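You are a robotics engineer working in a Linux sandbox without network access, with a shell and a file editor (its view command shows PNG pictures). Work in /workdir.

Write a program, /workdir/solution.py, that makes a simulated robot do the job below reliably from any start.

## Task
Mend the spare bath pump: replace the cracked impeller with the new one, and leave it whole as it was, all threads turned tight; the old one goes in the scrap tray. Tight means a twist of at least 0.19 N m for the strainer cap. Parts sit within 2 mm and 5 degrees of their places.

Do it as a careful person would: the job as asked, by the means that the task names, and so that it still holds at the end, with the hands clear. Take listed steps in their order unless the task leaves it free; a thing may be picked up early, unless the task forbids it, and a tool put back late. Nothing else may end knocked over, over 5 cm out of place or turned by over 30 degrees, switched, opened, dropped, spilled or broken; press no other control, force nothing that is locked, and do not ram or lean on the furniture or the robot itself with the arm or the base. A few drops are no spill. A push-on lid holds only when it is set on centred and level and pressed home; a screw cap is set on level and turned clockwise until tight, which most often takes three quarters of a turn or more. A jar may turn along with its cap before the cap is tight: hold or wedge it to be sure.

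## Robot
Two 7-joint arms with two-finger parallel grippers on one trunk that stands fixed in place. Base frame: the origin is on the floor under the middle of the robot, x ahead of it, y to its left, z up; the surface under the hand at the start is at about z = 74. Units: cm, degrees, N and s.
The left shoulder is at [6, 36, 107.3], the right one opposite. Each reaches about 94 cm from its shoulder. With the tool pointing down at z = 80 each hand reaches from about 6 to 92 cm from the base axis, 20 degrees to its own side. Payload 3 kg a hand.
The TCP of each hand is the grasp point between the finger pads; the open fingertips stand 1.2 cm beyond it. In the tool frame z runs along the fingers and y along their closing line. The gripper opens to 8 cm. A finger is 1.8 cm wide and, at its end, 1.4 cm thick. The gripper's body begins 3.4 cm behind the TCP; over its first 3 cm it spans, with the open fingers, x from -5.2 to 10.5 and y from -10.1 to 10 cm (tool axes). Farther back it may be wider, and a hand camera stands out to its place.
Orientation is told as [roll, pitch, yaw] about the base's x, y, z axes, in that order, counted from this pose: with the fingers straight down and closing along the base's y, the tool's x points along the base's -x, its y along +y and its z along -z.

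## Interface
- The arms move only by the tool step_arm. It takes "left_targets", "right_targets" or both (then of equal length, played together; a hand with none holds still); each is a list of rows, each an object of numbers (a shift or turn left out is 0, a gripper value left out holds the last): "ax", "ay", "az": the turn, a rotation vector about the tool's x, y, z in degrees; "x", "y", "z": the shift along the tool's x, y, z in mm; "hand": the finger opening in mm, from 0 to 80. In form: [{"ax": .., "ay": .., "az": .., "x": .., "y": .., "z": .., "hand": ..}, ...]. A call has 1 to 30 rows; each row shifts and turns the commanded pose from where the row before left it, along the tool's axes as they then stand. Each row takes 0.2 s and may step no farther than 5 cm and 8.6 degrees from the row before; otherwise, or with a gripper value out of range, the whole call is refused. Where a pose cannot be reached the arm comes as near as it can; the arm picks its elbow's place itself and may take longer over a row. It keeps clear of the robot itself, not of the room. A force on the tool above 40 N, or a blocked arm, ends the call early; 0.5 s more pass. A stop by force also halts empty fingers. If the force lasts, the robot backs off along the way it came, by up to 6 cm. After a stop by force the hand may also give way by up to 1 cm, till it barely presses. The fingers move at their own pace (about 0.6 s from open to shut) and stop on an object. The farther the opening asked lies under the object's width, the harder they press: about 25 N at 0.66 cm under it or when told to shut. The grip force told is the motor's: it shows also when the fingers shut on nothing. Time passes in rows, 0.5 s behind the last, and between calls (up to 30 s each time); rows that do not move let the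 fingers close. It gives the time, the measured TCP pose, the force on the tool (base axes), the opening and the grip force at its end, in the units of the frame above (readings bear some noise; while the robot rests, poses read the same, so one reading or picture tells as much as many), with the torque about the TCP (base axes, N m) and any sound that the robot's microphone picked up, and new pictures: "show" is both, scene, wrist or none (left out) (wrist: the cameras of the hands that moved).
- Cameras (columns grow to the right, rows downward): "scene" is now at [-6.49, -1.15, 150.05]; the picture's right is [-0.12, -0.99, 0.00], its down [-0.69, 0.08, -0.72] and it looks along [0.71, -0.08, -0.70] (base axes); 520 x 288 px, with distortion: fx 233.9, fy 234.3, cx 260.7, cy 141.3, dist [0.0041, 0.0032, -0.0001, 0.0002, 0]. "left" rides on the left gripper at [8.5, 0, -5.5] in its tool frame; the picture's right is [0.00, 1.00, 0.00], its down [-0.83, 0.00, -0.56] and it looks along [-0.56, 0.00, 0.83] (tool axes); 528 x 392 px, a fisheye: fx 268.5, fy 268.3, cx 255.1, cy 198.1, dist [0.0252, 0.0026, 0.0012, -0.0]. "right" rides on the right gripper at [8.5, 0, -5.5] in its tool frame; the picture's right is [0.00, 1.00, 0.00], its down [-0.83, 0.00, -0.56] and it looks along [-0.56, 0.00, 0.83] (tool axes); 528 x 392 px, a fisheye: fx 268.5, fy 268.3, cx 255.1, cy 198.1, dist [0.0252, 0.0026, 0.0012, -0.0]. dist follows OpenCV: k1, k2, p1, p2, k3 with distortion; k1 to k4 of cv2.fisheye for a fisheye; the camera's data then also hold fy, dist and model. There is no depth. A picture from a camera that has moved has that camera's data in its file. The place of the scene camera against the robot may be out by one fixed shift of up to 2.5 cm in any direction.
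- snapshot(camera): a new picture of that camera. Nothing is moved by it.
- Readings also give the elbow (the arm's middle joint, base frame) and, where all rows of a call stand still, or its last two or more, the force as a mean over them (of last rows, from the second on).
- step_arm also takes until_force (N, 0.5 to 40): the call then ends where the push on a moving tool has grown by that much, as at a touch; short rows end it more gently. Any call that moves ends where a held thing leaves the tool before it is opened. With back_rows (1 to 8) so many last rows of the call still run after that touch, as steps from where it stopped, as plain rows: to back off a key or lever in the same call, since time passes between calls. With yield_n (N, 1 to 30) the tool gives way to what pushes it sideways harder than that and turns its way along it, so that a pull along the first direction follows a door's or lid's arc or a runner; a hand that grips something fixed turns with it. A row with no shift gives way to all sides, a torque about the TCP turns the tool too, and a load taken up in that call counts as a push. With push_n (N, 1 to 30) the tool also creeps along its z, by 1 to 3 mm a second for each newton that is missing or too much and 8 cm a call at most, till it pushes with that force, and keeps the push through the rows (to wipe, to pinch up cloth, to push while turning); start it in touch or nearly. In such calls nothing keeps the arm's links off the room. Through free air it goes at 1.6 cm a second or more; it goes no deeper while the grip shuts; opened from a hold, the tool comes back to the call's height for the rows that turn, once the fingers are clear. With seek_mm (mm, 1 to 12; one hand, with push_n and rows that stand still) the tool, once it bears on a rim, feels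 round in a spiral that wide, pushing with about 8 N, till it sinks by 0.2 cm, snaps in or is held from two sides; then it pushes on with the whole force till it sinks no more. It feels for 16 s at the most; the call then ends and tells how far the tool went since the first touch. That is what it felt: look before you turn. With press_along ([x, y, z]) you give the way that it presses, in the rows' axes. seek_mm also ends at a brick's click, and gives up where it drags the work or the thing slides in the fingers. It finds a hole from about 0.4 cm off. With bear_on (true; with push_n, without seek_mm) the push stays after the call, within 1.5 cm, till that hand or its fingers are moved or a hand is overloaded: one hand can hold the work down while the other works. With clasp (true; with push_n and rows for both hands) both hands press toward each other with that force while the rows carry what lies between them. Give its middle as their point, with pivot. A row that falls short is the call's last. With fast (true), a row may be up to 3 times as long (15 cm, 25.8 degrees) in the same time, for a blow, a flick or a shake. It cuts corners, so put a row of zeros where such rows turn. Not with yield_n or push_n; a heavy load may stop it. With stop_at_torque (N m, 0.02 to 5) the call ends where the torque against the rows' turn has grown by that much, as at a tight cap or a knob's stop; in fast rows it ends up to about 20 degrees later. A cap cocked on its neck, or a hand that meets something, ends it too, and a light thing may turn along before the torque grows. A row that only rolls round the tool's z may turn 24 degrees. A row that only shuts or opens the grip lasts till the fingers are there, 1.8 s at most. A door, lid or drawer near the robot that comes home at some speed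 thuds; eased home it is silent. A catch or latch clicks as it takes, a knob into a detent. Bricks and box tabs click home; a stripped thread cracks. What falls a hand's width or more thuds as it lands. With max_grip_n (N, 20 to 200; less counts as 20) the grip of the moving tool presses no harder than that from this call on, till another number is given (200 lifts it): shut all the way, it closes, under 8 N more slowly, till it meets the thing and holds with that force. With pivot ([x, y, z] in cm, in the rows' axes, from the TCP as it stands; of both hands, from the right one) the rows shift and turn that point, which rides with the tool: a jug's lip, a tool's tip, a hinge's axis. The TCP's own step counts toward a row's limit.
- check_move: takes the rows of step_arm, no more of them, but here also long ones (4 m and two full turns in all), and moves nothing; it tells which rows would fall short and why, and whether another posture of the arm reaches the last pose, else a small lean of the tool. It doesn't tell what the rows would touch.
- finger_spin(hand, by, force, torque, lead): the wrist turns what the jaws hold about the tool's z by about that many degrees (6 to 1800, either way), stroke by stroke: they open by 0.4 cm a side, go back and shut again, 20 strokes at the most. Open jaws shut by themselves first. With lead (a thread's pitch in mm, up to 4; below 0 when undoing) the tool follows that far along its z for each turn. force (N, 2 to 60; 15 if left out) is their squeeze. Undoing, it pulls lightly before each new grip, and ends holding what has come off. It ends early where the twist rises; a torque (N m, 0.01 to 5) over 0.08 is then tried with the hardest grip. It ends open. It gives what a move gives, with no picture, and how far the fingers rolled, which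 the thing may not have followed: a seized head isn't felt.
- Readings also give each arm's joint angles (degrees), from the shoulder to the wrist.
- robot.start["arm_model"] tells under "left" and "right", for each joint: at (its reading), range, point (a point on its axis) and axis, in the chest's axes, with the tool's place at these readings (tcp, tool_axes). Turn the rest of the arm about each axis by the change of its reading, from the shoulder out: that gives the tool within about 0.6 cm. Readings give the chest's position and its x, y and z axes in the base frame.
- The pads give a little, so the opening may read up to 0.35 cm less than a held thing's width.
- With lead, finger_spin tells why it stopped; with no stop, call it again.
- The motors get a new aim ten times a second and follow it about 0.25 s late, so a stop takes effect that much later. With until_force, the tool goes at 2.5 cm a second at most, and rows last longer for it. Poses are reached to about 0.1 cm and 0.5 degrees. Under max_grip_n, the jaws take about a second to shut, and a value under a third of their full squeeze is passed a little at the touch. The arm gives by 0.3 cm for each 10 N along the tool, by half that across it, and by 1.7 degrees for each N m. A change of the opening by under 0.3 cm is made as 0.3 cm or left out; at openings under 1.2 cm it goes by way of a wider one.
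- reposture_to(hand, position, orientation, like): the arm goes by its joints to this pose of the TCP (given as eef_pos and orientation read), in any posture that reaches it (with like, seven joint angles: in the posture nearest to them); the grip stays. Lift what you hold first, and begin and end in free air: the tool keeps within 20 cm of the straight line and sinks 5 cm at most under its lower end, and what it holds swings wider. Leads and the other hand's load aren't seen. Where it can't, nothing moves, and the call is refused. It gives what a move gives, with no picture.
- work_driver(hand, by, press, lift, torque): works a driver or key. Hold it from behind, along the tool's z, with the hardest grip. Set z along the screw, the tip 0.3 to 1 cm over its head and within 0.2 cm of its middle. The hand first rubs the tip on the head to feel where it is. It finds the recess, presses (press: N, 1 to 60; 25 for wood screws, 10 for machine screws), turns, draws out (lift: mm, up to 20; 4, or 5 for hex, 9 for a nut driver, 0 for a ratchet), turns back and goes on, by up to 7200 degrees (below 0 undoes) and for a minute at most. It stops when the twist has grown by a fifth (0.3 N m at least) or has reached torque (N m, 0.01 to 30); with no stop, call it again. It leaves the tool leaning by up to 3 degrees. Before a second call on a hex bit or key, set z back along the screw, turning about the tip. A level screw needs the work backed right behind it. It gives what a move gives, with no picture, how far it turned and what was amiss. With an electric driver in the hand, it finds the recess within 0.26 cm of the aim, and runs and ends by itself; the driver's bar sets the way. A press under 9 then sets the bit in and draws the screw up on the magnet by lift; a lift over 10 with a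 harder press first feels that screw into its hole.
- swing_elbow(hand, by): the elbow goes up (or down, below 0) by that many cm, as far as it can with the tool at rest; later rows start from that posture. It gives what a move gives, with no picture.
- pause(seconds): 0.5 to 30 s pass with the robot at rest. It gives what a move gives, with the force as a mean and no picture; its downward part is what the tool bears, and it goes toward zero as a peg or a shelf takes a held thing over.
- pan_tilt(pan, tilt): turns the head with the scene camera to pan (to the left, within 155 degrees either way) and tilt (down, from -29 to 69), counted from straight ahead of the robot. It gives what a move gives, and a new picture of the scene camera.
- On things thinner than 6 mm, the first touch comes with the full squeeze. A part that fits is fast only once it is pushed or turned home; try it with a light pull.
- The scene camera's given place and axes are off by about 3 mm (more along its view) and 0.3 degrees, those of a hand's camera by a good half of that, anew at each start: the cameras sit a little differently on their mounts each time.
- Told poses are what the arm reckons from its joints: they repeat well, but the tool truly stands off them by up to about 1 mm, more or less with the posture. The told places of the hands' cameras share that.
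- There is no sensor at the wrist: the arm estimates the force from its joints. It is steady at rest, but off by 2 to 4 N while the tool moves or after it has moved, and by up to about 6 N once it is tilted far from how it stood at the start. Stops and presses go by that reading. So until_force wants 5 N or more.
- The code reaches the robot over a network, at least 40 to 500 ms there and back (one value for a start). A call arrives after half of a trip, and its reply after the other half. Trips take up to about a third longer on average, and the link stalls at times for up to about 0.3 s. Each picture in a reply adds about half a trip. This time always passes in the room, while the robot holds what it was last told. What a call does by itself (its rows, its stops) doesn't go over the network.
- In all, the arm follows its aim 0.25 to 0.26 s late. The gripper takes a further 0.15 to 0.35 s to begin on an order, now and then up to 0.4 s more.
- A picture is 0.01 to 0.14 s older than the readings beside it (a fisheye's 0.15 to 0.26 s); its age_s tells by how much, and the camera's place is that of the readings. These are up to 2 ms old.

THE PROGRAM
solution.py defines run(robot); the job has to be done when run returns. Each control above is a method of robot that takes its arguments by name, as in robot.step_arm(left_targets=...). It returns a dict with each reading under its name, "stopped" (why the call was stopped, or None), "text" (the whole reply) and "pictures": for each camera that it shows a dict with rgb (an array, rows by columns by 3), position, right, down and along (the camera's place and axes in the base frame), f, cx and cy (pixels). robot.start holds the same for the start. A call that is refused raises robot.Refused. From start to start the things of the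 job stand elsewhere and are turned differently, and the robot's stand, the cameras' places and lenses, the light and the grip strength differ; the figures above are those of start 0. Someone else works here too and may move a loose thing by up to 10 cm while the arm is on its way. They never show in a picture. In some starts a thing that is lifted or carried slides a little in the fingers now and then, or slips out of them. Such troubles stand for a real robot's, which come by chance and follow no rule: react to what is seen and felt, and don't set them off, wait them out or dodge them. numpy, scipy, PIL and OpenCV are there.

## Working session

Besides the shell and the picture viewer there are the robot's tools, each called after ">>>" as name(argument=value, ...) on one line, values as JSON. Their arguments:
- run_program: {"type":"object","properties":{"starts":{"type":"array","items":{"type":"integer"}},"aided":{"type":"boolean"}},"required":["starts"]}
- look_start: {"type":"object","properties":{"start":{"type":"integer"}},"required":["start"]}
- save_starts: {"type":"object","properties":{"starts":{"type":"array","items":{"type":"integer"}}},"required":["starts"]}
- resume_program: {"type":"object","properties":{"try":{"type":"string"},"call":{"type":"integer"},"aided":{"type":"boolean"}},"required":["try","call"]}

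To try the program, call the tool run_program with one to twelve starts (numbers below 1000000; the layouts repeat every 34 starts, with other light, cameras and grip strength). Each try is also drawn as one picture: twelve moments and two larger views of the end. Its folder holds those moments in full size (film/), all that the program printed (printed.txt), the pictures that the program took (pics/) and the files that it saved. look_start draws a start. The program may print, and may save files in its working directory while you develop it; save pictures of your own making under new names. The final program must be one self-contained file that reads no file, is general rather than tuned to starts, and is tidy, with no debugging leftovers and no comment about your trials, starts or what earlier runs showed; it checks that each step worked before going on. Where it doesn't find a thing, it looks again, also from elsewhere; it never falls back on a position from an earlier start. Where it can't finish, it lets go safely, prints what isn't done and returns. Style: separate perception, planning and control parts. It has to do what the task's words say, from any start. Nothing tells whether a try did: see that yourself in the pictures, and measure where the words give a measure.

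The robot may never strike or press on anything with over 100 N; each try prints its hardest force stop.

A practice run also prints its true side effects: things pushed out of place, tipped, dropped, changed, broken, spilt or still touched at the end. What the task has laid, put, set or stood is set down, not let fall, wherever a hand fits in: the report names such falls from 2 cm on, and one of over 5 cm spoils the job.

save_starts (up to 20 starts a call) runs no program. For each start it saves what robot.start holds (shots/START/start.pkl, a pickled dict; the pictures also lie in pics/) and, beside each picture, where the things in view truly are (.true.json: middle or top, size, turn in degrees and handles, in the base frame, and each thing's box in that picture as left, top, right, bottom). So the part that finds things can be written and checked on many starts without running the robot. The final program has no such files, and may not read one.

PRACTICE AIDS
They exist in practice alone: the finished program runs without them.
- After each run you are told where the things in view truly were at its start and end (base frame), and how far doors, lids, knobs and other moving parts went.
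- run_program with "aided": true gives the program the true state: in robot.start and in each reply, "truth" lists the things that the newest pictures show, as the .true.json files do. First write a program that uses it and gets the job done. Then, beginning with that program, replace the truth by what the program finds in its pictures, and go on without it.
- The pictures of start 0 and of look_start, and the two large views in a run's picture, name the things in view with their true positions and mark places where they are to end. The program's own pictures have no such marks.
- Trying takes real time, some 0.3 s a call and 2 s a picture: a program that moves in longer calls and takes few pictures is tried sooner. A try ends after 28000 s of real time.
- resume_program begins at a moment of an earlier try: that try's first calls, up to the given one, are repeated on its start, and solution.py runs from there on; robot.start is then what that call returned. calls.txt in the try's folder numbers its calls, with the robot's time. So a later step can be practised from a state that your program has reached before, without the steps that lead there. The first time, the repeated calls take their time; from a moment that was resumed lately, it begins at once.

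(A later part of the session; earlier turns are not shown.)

```bash
cd /workdir; ls; cat lib0.py; cat geo.py; cat mont.py; cat tab.py; cat e13.py
```

```text
e1.py
e10.py
e11.py
e12.py
e13.py
e2.py
e3.py
e4.py
e5.py
e6.py
e7.py
e8.py
e9.py
geo.py
lib0.py
mont.py
pics
runs
shots
solution.py
start0
tab.py
view
import math, pickle
import numpy as np, cv2
from scipy.spatial.transform import Rotation as Rot
R0=np.diag([-1.,1.,-1.])
CAM_P=np.array([8.5,0,-5.5]); CAM_AL=np.array([-0.5619,0,0.8272])
def ori2R(o): return Rot.from_euler('xyz',o,degrees=True).as_matrix()@R0
def R2ori(R): return Rot.from_matrix(R@R0.T).as_euler('xyz',degrees=True)
def rows_between(p0,Ra,p1,Rb,step=4.5,turn=8.0,nmin=1):
    rv=Rot.from_matrix(Ra.T@Rb).as_rotvec()
    n=max(nmin,int(math.ceil(max(np.linalg.norm(p1-p0)/step,np.degrees(np.linalg.norm(rv))/turn))))
    rows=[];R=Ra
    for i in range(n):
        d=R.T@(p1-p0)/n*10; a=np.degrees(rv)/n
        rows.append(dict(x=d[0],y=d[1],z=d[2],ax=a[0],ay=a[1],az=a[2]))
        R=R@Rot.from_rotvec(rv/n).as_matrix()
    return [{k:float(v) for k,v in r.items()} for r in rows]
class Bot:
    def __init__(s,robot):
        s.r=robot; s.last=robot.start; s.n=0; s.shots=[]
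    def pose(s,h): return np.array(s.last[h+'_eef_pos'],float),ori2R(s.last[h+'_orientation'])
    def brief(s,h,tag=''):
        L=s.last
        print(tag,h,'t=%.1f'%L['time'],L[h+'_eef_pos'],L[h+'_orientation'],'F',L[h+'_force'],'T',L[h+'_ft_torque'],'w',L[h+'_gripper_width'],'g',L[h+'_grip_force'],'stop:',L['stopped'],{k:v for k,v in L.items() if 'sound' in k or 'heard' in k})
    def call(s,name,**kw):
        s.last=getattr(s.r,name)(**kw); return s.last
    def rows(s,h,rows,**kw):
        for i in range(0,len(rows),30):
            s.call('step_arm',**{h+'_targets':rows[i:i+30]},**kw)
            if s.last['stopped']: break
        return s.last
    def go(s,h,p,o=None,hand=None,step=4.5,**kw):
        p0,Ra=s.pose(h)
        Rb=Ra if o is None else (ori2R(o) if np.ndim(o)==1 else o)
        rows=rows_between(p0,Ra,np.array(p,float),Rb,step)
        if hand is not None: rows[0]['hand']=hand
        return s.rows(h,rows,**kw)
    def grip(s,h,mm,n=1,**kw): return s.rows(h,[{'hand':mm}]+[{'x':0}]*(n-1),**kw)
    def snap(s,c,name):
        r=s.r.snapshot(camera=c); pic=r['pictures'][c]
        pic=dict(pic); pic['read']={k:v for k,v in s.last.items() if k not in('pictures','arm_model')}; pic['truth']=r.get('truth')
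        pickle.dump(pic,open(name+'.pkl','wb'))
        cv2.imwrite(name+'.png',pic['rgb'][:,:,::-1])
        return pic
    def look(s,h,target,o,dist):
        R=ori2R(o); p=np.array(target)-R@CAM_AL*dist-R@CAM_P
        return s.go(h,p,R)
def T(robot,name,src=None):
    for t in (src or robot.start)['truth']:
        if t['name']==name: return t
def tr(r,names=None):
    for t in r.get('truth') or []:
        if any(k in t['name'] for k in ('impeller','pump','cap')) and 'leaflet' not in t['name'] and 'scrap' not in t['name']:
            print('      ',t['name'],t['centre'],'yaw',t['yaw'],'tilt',t['tilt'],t['foot_top_z'],t['size'],{k:v for k,v in t.items() if k not in('name','centre','yaw','tilt','foot_top_z','size','box')})
def extra(r):
    skip=('time','eef_pos','orientation','force:','ft_torque','gripper_width','joint angles','elbow','chest','head pan','joints allow','stopped in')
    for l in r['text'].split('\n'):
        if not any(k in l[:28] for k in skip): print('   >>',l)
EZ=np.array([0,0,1.])
def unit(a): return np.array([math.cos(math.radians(a)),math.sin(math.radians(a)),0])
def frame(az,lean):
    u=unit(az);s,c=math.sin(math.radians(lean)),math.cos(math.radians(lean))
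    z=-(s*u+c*EZ);x=-c*u+s*EZ
    return np.stack([x,np.cross(z,x),z],1)
def exact(b,h,p,R,**kw):
    b.go(h,p,R,**kw)
    for i in range(2):
        q,Q=b.pose(h)
        if b.last['stopped'] or (np.linalg.norm(q-p)<0.04 and np.degrees(Rot.from_matrix(Q.T@R).magnitude())<0.35): break
        b.go(h,p,R)
def longrow(b,h,p,R):
    p0,Ra=b.pose(h);d=Ra.T@(np.array(p)-p0)*10;a=np.degrees(Rot.from_matrix(Ra.T@R).as_rotvec())
    return dict(x=float(d[0]),y=float(d[1]),z=float(d[2]),ax=float(a[0]),ay=float(a[1]),az=float(a[2]))
def check(b,h,p,R):
    p0,Ra=b.pose(h)
    return b.r.check_move(**{h+'_targets':rows_between(p0,Ra,np.array(p,float),R,2,6)[:30]})['text']
def arc(b,h,deg,dz=0,n=None,**kw):
    p,R=b.pose(h); n=n or int(math.ceil(abs(deg)/6))
    ax=R.T@EZ
    rows=[dict(ax=float(ax[0]*deg/n),ay=float(ax[1]*deg/n),az=float(ax[2]*deg/n),x=float(ax[0]*dz*10/n),y=float(ax[1]*dz*10/n),z=float(ax[2]*dz*10/n)) for i in range(n)]
    return b.rows(h,rows,**kw)
def shift(b,h,d,n=1,**kw):
    p,R=b.pose(h); v=R.T@np.array(d,float)*10/n
    return b.rows(h,[dict(x=float(v[0]),y=float(v[1]),z=float(v[2]))]*n,**kw)
def both(b,tag=''):
    L=b.last
    print(tag,'t=%.1f'%L['time'],'| L',L['left_eef_pos'],L['left_orientation'],'F',L['left_force'],'T',L['left_ft_torque'],'w',L['left_gripper_width'],L['left_grip_force'],'| R',L['right_eef_pos'],'F',L['right_force'],'T',L['right_ft_torque'],(L['stopped'] or '')[:60])
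    skip=('time','eef_pos','orientation','force:','ft_torque','gripper_width','joint angles','elbow','chest','head pan','joints allow','stopped in')
    for l in L['text'].split('\n'):
        if not any(k in l[:28] for k in skip): print('   >>',l)
def t1(b,*names):
    for n in names:
        t=T(b.r,n,b.last)
        if t: print('        ',n,t['centre'],'yaw',t['yaw'],'tilt',t['tilt'],t['foot_top_z'],t['size'])
def one(b,h,tag=''):
    L=b.last
    print(tag,'t=%.0f'%L['time'],L[h+'_eef_pos'],'F',L[h+'_force'],'Tz',L[h+'_ft_torque'][2],'w',L[h+'_gripper_width'],L[h+'_grip_force'],(L['stopped'] or '')[:60])
    skip=('time','eef_pos','orientation','force:','ft_torque','gripper_width','joint angles','elbow','chest','head pan','joints allow','stopped in')
    for l in L['text'].split('\n'):
        if not any(k in l[:28] for k in skip): print('   >>',l)
np.set_printoptions(suppress=True,precision=2)
class CA:
    def __init__(s,b,h): s.b=b; s.h=h; s.p,s.R=b.pose(h)
    def to(s,p,R=None,step=4.5,hand=None,turn=8,**kw):
        R=s.R if R is None else R; p=np.array(p,float)
        rows=rows_between(s.p,s.R,p,R,step,turn)
        if hand is not None: rows[0]['hand']=hand
        L=s.b.rows(s.h,rows,**kw)
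        if L['stopped'] or 'push_n' in kw: s.p,s.R=s.b.pose(s.h)
        else: s.p,s.R=p,R
        return L
    def by(s,d,**kw): return s.to(s.p+np.array(d,float),**kw)
    def ab(s,p,R):
        s.b.call('reposture_to',hand=s.h,position=[float(x) for x in p],orientation=[float(x) for x in R2ori(R)],like=s.b.last[s.h+'_joint angles']); s.p,s.R=np.array(p,float),R
    def go(s,p,R=None,**kw):
        s.to(p,R,**kw); s.ab(s.p,s.R)
    def grip(s,w,**kw): return s.b.grip(s.h,w,**kw)
    def pos(s): return s.b.pose(s.h)[0]
def cen(b,n):
    return np.array(T(b.r,n,b.last)['centre'])*[1,1,0]
def Rz(a): return Rot.from_euler('z',a,degrees=True).as_matrix()
import numpy as np, cv2, pickle
def project(pic,P):
    P=np.asarray(P,float)-pic['position']
    x=P@pic['right'];y=P@pic['down'];z=P@pic['along'];k=pic['dist']
    if pic['model']=='fisheye':
        r=np.hypot(x,y);th=np.arctan2(r,z);t2=th*th
        s=th*(1+t2*(k[0]+t2*(k[1]+t2*(k[2]+t2*k[3]))))/np.maximum(r,1e-9)
        u,v=x*s,y*s
    else:
        a,b=x/z,y/z;r2=a*a+b*b;g=1+r2*(k[0]+r2*(k[1]+r2*k[4]))
        u=a*g+2*k[2]*a*b+k[3]*(r2+2*a*a);v=b*g+k[2]*(r2+2*b*b)+2*k[3]*a*b
    return np.stack([pic['f']*u+pic['cx'],pic['fy']*v+pic['cy']],-1)
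def rect(pic,o,ex,ey,xr,yr,ppc=20,grid=True):
    xs=np.arange(xr[0],xr[1],1/ppc);ys=np.arange(yr[0],yr[1],1/ppc)
    X,Y=np.meshgrid(xs,ys)
    uv=project(pic,np.array(o,float)+X[...,None]*np.array(ex,float)+Y[...,None]*np.array(ey,float)).astype(np.float32)
    im=cv2.remap(pic['rgb'][:,:,::-1],uv[...,0],uv[...,1],cv2.INTER_CUBIC)
    if grid:
        g=1 if grid is True else grid
        ov=im.copy()
        for x in np.arange(np.ceil(xr[0]/g)*g,xr[1],g):
            c=int(round((x-xr[0])*ppc));cv2.line(ov,(c,0),(c,im.shape[0]),(0,0,255) if abs(x)<1e-6 else (0,255,255),1);cv2.putText(im,'%g'%x,(c+1,10),0,0.35,(255,0,255),1)
        for y in np.arange(np.ceil(yr[0]/g)*g,yr[1],g):
            c=int(round((y-yr[0])*ppc));cv2.line(ov,(0,c),(im.shape[1],c),(0,0,255) if abs(y)<1e-6 else (0,255,255),1);cv2.putText(im,'%g'%y,(1,c-1),0,0.35,(255,0,255),1)
        im=cv2.addWeighted(im,0.75,ov,0.25,0)
    return im
def load(f): return pickle.load(open(f,'rb'))
import sys,cv2,numpy as np
def mont(files,out,cols=3,scale=1.0,label=True):
    ims=[]
    for f in files:
        im=cv2.imread(f) if isinstance(f,str) else f
        if scale!=1: im=cv2.resize(im,None,fx=scale,fy=scale,interpolation=cv2.INTER_CUBIC if scale>1 else cv2.INTER_AREA)
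        if label and isinstance(f,str): cv2.putText(im,f[-34:],(3,12),cv2.FONT_HERSHEY_SIMPLEX,0.4,(0,255,255),1)
        ims.append(im)
    h=max(i.shape[0] for i in ims);w=max(i.shape[1] for i in ims)
    rows=(len(ims)+cols-1)//cols
    M=np.zeros((rows*h,cols*w,3),np.uint8)
    for k,i in enumerate(ims):
        M[k//cols*h:k//cols*h+i.shape[0],k%cols*w:k%cols*w+i.shape[1]]=i
    cv2.imwrite(out,M)
if __name__=='__main__':
    mont(sys.argv[4:],sys.argv[1],int(sys.argv[2]),float(sys.argv[3]))
import json,glob,pickle,sys
def truth(s):
    T={}
    for c in ('scene','left','right'):
        for t in json.load(open(f'shots/{s}/pics/000_{c}.true.json'))['things']:
            T[t['name']]=t
    return T
if __name__=='__main__':
  for s in sorted(int(p.split('/')[1]) for p in glob.glob('shots/*/start.pkl')):
    T=truth(s)
    f=lambda n:('%5.1f %5.1f %4d'%(*T[n]['centre'][:2],T[n]['yaw']) if n in T else ' '*16)
    print('%2d'%s,'cap',f('strainer cap'),'| dish',f('spares dish'),'| tray',f('scrap tray'),'| leaf',f('spare bath pump leaflet'),'|',T['spare bath pump']['foot_top_z'],[n for n in T if n not in ('strainer cap','spares dish','scrap tray','spare bath pump leaflet','spare bath pump','new impeller','pump filter','pump cover','pump scrap','blue shorts','yellow t-shirt')])
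def run(robot):
    import time,json
    t0=time.time()
    b=Bot(robot); A={h:CA(b,h) for h in ('left','right')}
    log=[]
    def rec(h,tag): log.append((tag,h,A[h].p.tolist(),A[h].R.tolist(),b.last[h+'_joint angles'],b.last[h+'_elbow']))
    for h in A: rec(h,'start')
    for h in A: A[h].to([*A[h].p[:2],112]); rec(h,'up')
    R=frame(0,20)
    for k,(h,y) in enumerate([('left',33),('right',-11),('right',-33),('left',11)]):
        A[h].to([63,y,109],R); rec(h,'survey'); b.snap(h,'sv%d'%k)
    A['left'].to([55,38,112]); rec('left','rest')
    r=robot.snapshot(camera='scene')
    c=T(robot,'strainer cap',r) or T(robot,'strainer cap')
    c=np.array(c['centre'])*[1,1,0]
    h='left' if c[1]>0 else 'right'; s=1 if h=='left' else -1
    if h=='right': A['right'].to([60,-20,112]); rec('right','mid')
    R=frame(100*s,32); p=c+102*EZ-R@CAM_P
    A[h].to([p[0],p[1],112],R); rec(h,'over'); A[h].go(p); rec(h,'hover'); b.snap(h,'cap0')
    A[h].go(c+90*EZ); rec(h,'low'); b.snap(h,'cap1')
    A[h].to([*A[h].p[:2],112]); A[h].to([55,38*s,112],frame(0,0)); rec(h,'rest')
    c=np.array((T(robot,'new impeller',r) or T(robot,'new impeller'))['centre'])*[1,1,0]
    h='left' if c[1]>0 else 'right'; s=1 if h=='left' else -1
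    R=frame(100*s,32); p=c+91*EZ-R@CAM_P
    A[h].to([p[0],p[1],112],R); rec(h,'over'); A[h].go(p); rec(h,'hover'); b.snap(h,'imp0')
    pickle.dump((log,robot.start['arm_model']),open('log.pkl','wb'))
    print('real',time.time()-t0)
```

```bash
cd /workdir; ls runs; ls runs/016_start0; ls runs/016_start0/pics; cat runs/016_start0/printed.txt | head -50; ls shots/0 shots/0/pics; cat shots/0/pics/000_scene.true.json
```

```text
002_start1
004_start7
005_start7
006_start7
007_start7
008_start7
009_start7
010_start7
011_start7
012_start7
013_start7
014_start7
015_start7
016_start0
016_start1
016_start10
016_start16
016_start19
016_start21
016_start22
016_start27
016_start39
016_start59
016_start6
016_start8
calls.txt
cap0.pkl
cap0.png
cap1.pkl
cap1.png
film
film.png
imp0.pkl
imp0.png
log.pkl
pics
printed.txt
solution.py
sv0.pkl
sv0.png
sv1.pkl
sv1.png
sv2.pkl
sv2.png
sv3.pkl
sv3.png
000_left.json
000_left.png
000_right.json
000_right.png
000_scene.json
000_scene.png
004_left.json
004_left.png
007_right.json
007_right.png
009_right.json
009_right.png
012_left.json
012_left.png
014_scene.json
014_scene.png
020_right.json
020_right.png
024_right.json
024_right.png
032_left.json
032_left.png
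real 40.92311120033264
shots/0:
pics
start.pkl

shots/0/pics:
000_left.json
000_left.png
000_left.true.json
000_right.json
000_right.png
000_right.true.json
000_scene.json
000_scene.png
000_scene.true.json
{"time_s": 0.0, "things": [{"name": "spare bath pump", "centre": [65.2, -7.9, 78.1], "size": [5.6, 7.7, 8.2], "yaw": 65.0, "tilt": 0, "foot_top_z": [74.0, 82.2], "box": [251, 136, 264, 150]}, {"name": "new impeller", "centre": [71.1, 15.0, 75.9], "size": [3.4, 3.4, 3.0], "yaw": 93.0, "tilt": 0, "foot_top_z": [74.4, 77.4], "box": [201, 136, 209, 145]}, {"name": "pump filter", "centre": [66.1, -8.4, 83.8], "size": [4.5, 4.5, 2.6], "yaw": 65.0, "tilt": 0, "foot_top_z": [82.5, 85.1]}, {"name": "strainer cap", "centre": [66.1, -8.4, 83.3], "size": [5.7, 5.7, 4.6], "yaw": 65.0, "tilt": 0, "foot_top_z": [81.0, 85.6], "box": [250, 122, 264, 140]}, {"name": "pump scrap", "top": [64.4, -40.1, 74.4], "size": [12.4, 9.4], "yaw": 85.0}, {"name": "spare bath pump leaflet", "centre": [41.8, -11.5, 87.3], "size": [42.0, 19.3, 26.5], "yaw": 77.0, "tilt": 0, "foot_top_z": [74.0, 100.5], "box": [200, 148, 352, 223]}, {"name": "blue shorts", "centre": [43.1, -54.6, 77.4], "corners": [[35.0, -42.2, 74.3], [37.6, -65.1, 74.1], [52.4, -62.0, 77.4], [46.9, -39.7, 74.2]], "top_z": 85.5, "own_corners": [[47.7, -55.6, 74.1], [46.8, -42.7, 74.1], [36.4, -42.8, 74.5], [33.8, -57.6, 74.2]], "lies_open": 0.18, "neck": [41.1, -47.0, 74.1], "box": [341, 148, 416, 205]}, {"name": "scrap tray", "centre": [64.4, -40.1, 74.8], "size": [13.0, 10.0, 1.6], "yaw": 85.0, "tilt": 0, "foot_top_z": [74.0, 75.6], "box": [312, 134, 345, 151]}, {"name": "yellow t-shirt", "centre": [42.2, 26.6, 77.2], "corners": [[32.3, 31.0, 74.2], [49.3, 16.6, 74.3], [52.3, 21.5, 74.4], [37.5, 38.3, 74.8]], "top_z": 85.1, "own_corners":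 [[50.1, 27.0, 74.1], [42.9, 26.2, 74.1], [37.3, 36.4, 74.1], [47.7, 18.9, 74.1]], "lies_open": 0.2, "neck": [33.8, 28.8, 74.5], "box": [128, 173, 197, 229]}, {"name": "spares dish", "centre": [71.1, 15.0, 74.8], "size": [13.0, 10.0, 1.6], "yaw": 93.0, "tilt": 0, "foot_top_z": [74.0, 75.6], "box": [189, 131, 220, 152]}]}
```

```bash
cd /workdir; python3 mont.py view/a.png 4 0.75 runs/016_start0/sv{0,3,1,2}.png runs/016_start16/sv{0,3,1,2}.png runs/016_start22/sv{0,3,1,2}.png runs/016_start59/sv{0,3,1,2}.png; python3 tab.py
```

```text
 0 cap  66.1  -8.4   65 | dish  71.1  15.0   93 | tray  64.4 -40.1   85 | leaf  41.8 -11.5   77 | [74.0, 82.2] []
 1 cap  75.2  -4.5   78 | dish  81.9  27.8  111 | tray  73.0 -23.9  111 | leaf  50.0   3.2   89 | [74.0, 82.2] []
 2 cap  73.4   6.2  104 | dish  68.9  31.7   90 | tray  69.0 -18.1   84 | leaf  42.7   3.7  105 | [74.0, 82.2] []
 3 cap  73.4  -5.7  113 | dish  67.7  26.6  109 | tray  62.2 -24.7   87 | leaf  38.8   3.3   97 | [74.0, 82.2] []
 4 cap  79.8  -5.4   90 | dish  64.8  18.4   80 | tray  65.0 -34.7   63 | leaf  40.6  -8.1   96 | [74.0, 82.2] []
 5 cap  75.5  12.4   95 | dish  81.4  24.9   97 | tray  72.3 -21.0  112 | leaf  49.4   2.0   92 | [74.0, 82.2] []
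 6 cap  65.6  11.0  101 | dish  67.9  32.4   82 | tray  74.2 -15.9  119 | leaf  47.9   5.3   87 | [74.0, 82.2] []
 7 cap  49.0  -8.8 -122 | dish  72.5 -20.0  -85 | tray  65.5  23.9  -63 | leaf  95.1   6.0  -97 | [74.0, 82.2] []
 8 cap  76.9  -3.4   58 | dish  70.1  16.1  123 | tray  72.1 -32.4   80 | leaf  43.4  -7.3   93 | [74.0, 82.2] []
 9 cap  75.1  12.6   24 | dish  70.7  29.8  100 | tray  68.2 -16.6   79 | leaf  41.2   6.6  101 | [74.0, 82.2] []
10 cap  78.0  11.9  108 | dish  80.7  25.6  103 | tray                  | leaf  50.6   3.3   76 | [74.0, 82.2] []
11 cap  74.8   2.0  114 | dish  78.8  30.0  100 | tray  78.3 -23.3   78 | leaf  49.7   1.7   97 | [74.0, 82.2] []
12 cap  80.1  -8.8   53 | dish  71.3  25.1   91 | tray  69.4 -27.3   86 | leaf  44.9  -1.1   96 | [74.0, 82.2] []
13 cap  73.4  -1.3   24 | dish  66.0  21.9   92 | tray  65.5 -34.0   98 | leaf  39.6  -7.7   92 | [74.0, 82.2] []
14 cap  77.2 -12.0   96 | dish  63.1  19.9  108 | tray  67.8 -30.1  109 | leaf  42.6  -9.5   88 | [74.0, 82.2] []
15 cap  70.3 -13.7  153 | dish  67.1  17.9   80 | tray  73.9 -38.4   83 | leaf  45.9 -14.7   82 | [74.0, 82.2] []
16 cap  50.3  -0.5 -114 | dish  69.3 -21.4  -73 | tray  67.1  25.1 -128 | leaf                  | [74.0, 82.2] []
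17 cap  74.8   8.5  145 | dish  71.3  31.7   55 | tray  74.2 -20.0   90 | leaf  46.6  -0.3   95 | [74.0, 82.2] []
18 cap  81.1   8.9   84 | dish  72.4  24.0  120 | tray  65.0 -25.3   95 | leaf  39.1  -5.1   85 | [74.0, 82.2] []
19 cap  72.8  -9.5   29 | dish  70.1  16.3  110 | tray  71.2 -32.1   69 | leaf  36.0 -16.4   90 | [74.0, 82.2] []
20 cap  65.9   9.1  137 | dish  64.1  29.3   56 | tray  70.1 -22.3  114 | leaf  40.7   2.3   90 | [74.0, 82.2] []
21 cap  82.1 -19.5   70 | dish  76.1  16.6   66 | tray                  | leaf  49.4 -13.0   79 | [74.0, 82.2] []
22 cap  77.7 -12.4   51 | dish  81.2  15.2   95 | tray                  | leaf  51.3  -7.2   91 | [74.0, 82.2] []
23 cap  72.2  15.4  103 | dish  71.2  35.9  114 | tray  65.1 -17.3   79 | leaf  36.6   8.3   93 | [74.0, 82.2] []
24 cap  67.3   6.4  136 | dish  67.9  21.5   78 | tray  68.7 -24.0  105 | leaf  35.4  -1.5   92 | [74.0, 82.2] []
25 cap  61.8  10.4  134 | dish  62.9  37.5   95 | tray  66.4 -12.2   97 | leaf  38.7   8.4   88 | [74.0, 82.2] []
26 cap  46.5  11.7 -102 | dish  65.5 -19.8  -68 | tray  64.6  28.4 -112 | leaf                  | [74.0, 82.2] []
27 cap  68.6   9.8 -120 | dish  82.1 -25.4 -119 | tray                  | leaf                  | [74.0, 82.2] []
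28 cap  72.4   1.7   31 | dish  78.7  22.9  106 | tray  78.2 -25.3   61 | leaf  51.2  -4.6  102 | [74.0, 82.2] []
29 cap  69.7   2.1   80 | dish  77.2  25.9  106 | tray  71.2 -17.8   85 | leaf  44.6   1.4   78 | [74.0, 82.2] []
30 cap  72.8  -4.0  145 | dish  76.7  14.9   65 | tray  73.0 -29.8   69 | leaf  41.4  -8.5   92 | [74.0, 82.2] []
31 cap  70.6   2.6   73 | dish  70.3  23.9  106 | tray  64.9 -23.1   64 | leaf  38.4  -2.2   97 | [74.0, 82.2] []
32 cap  76.1  -1.5  121 | dish  70.7  16.8   75 | tray  67.5 -35.4   71 | leaf  45.3 -10.3   97 | [74.0, 82.2] []
33 cap  60.6   5.4 -133 | dish  70.0 -19.8  -96 | tray  63.8  22.2  -81 | leaf                  | [74.0, 82.2] []
```

View /workdir/view/a.png

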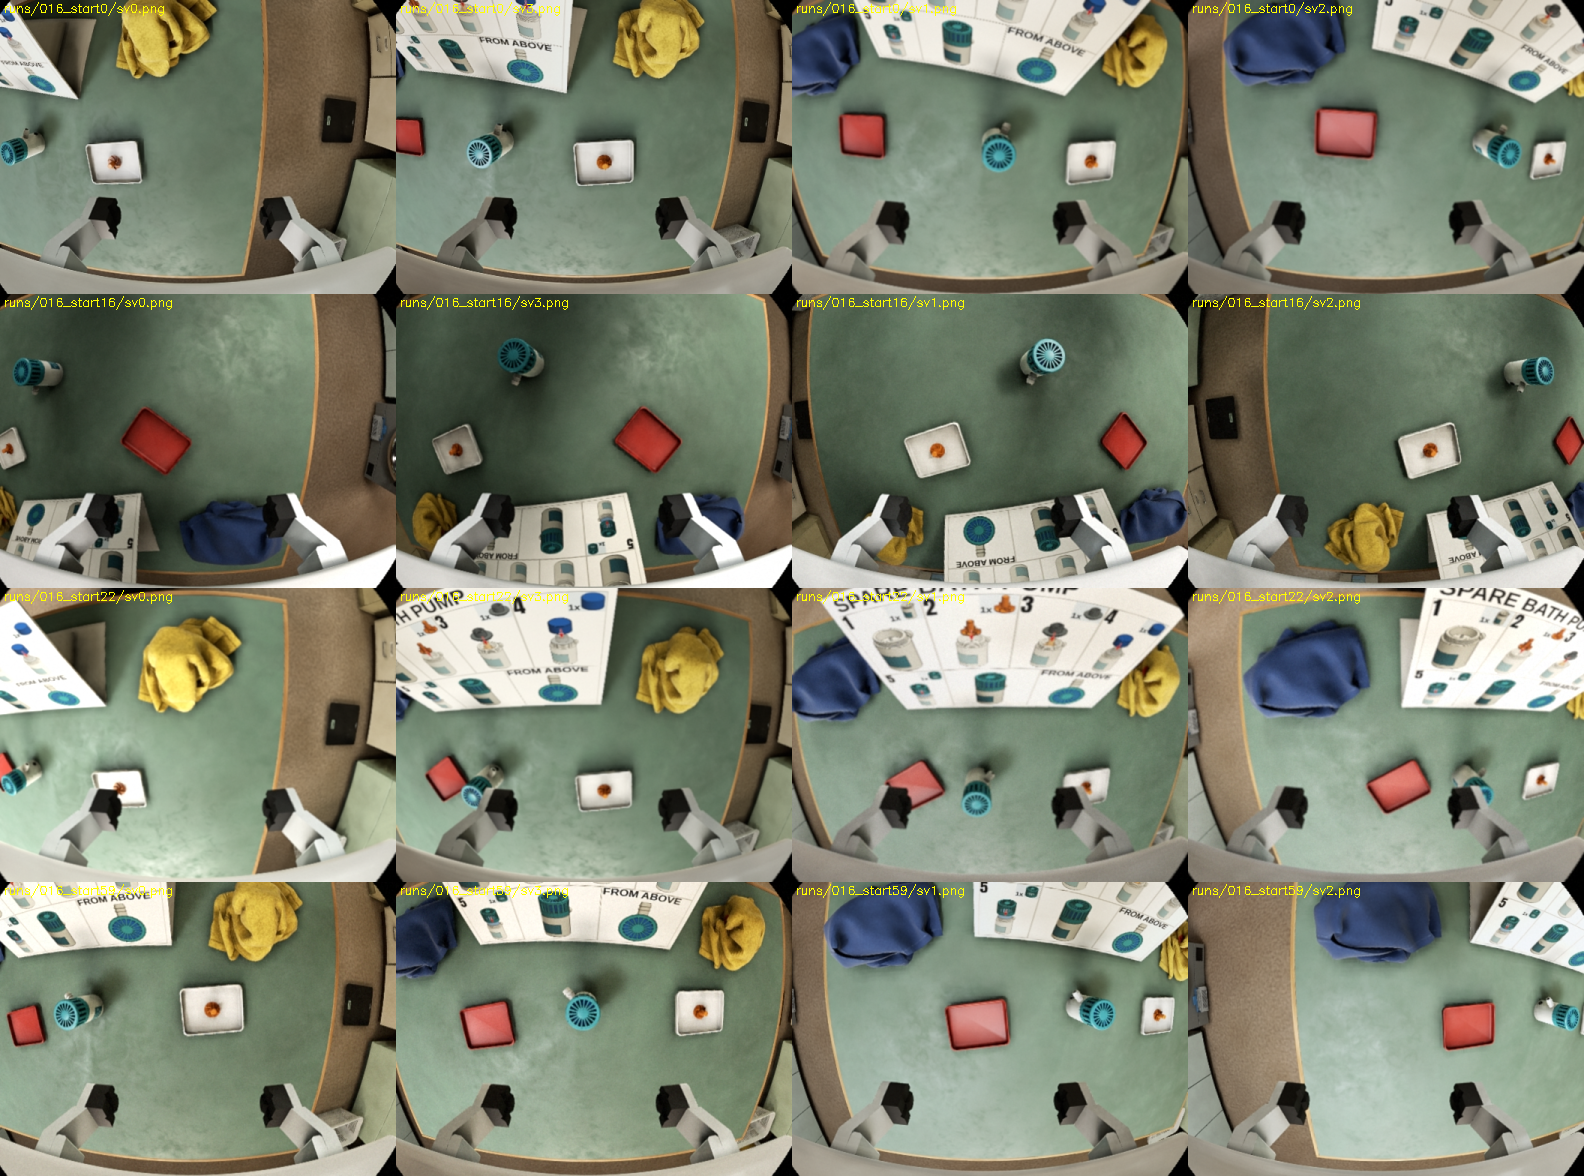

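```bash
cd /workdir; python3 mont.py view/a.png 4 0.75 runs/016_start{0,1,6,8,10,16,19,21,22,27,39,59}/cap0.png; python3 mont.py view/b.png 4 0.75 runs/016_start{0,1,6,8,10,16,19,21,22,27,39,59}/cap1.png;  python3 mont.py view/c.png 4 0.75 runs/016_start{0,1,6,8,10,16,19,21,22,27,39,59}/imp0.png
```

```text
(no output)
```

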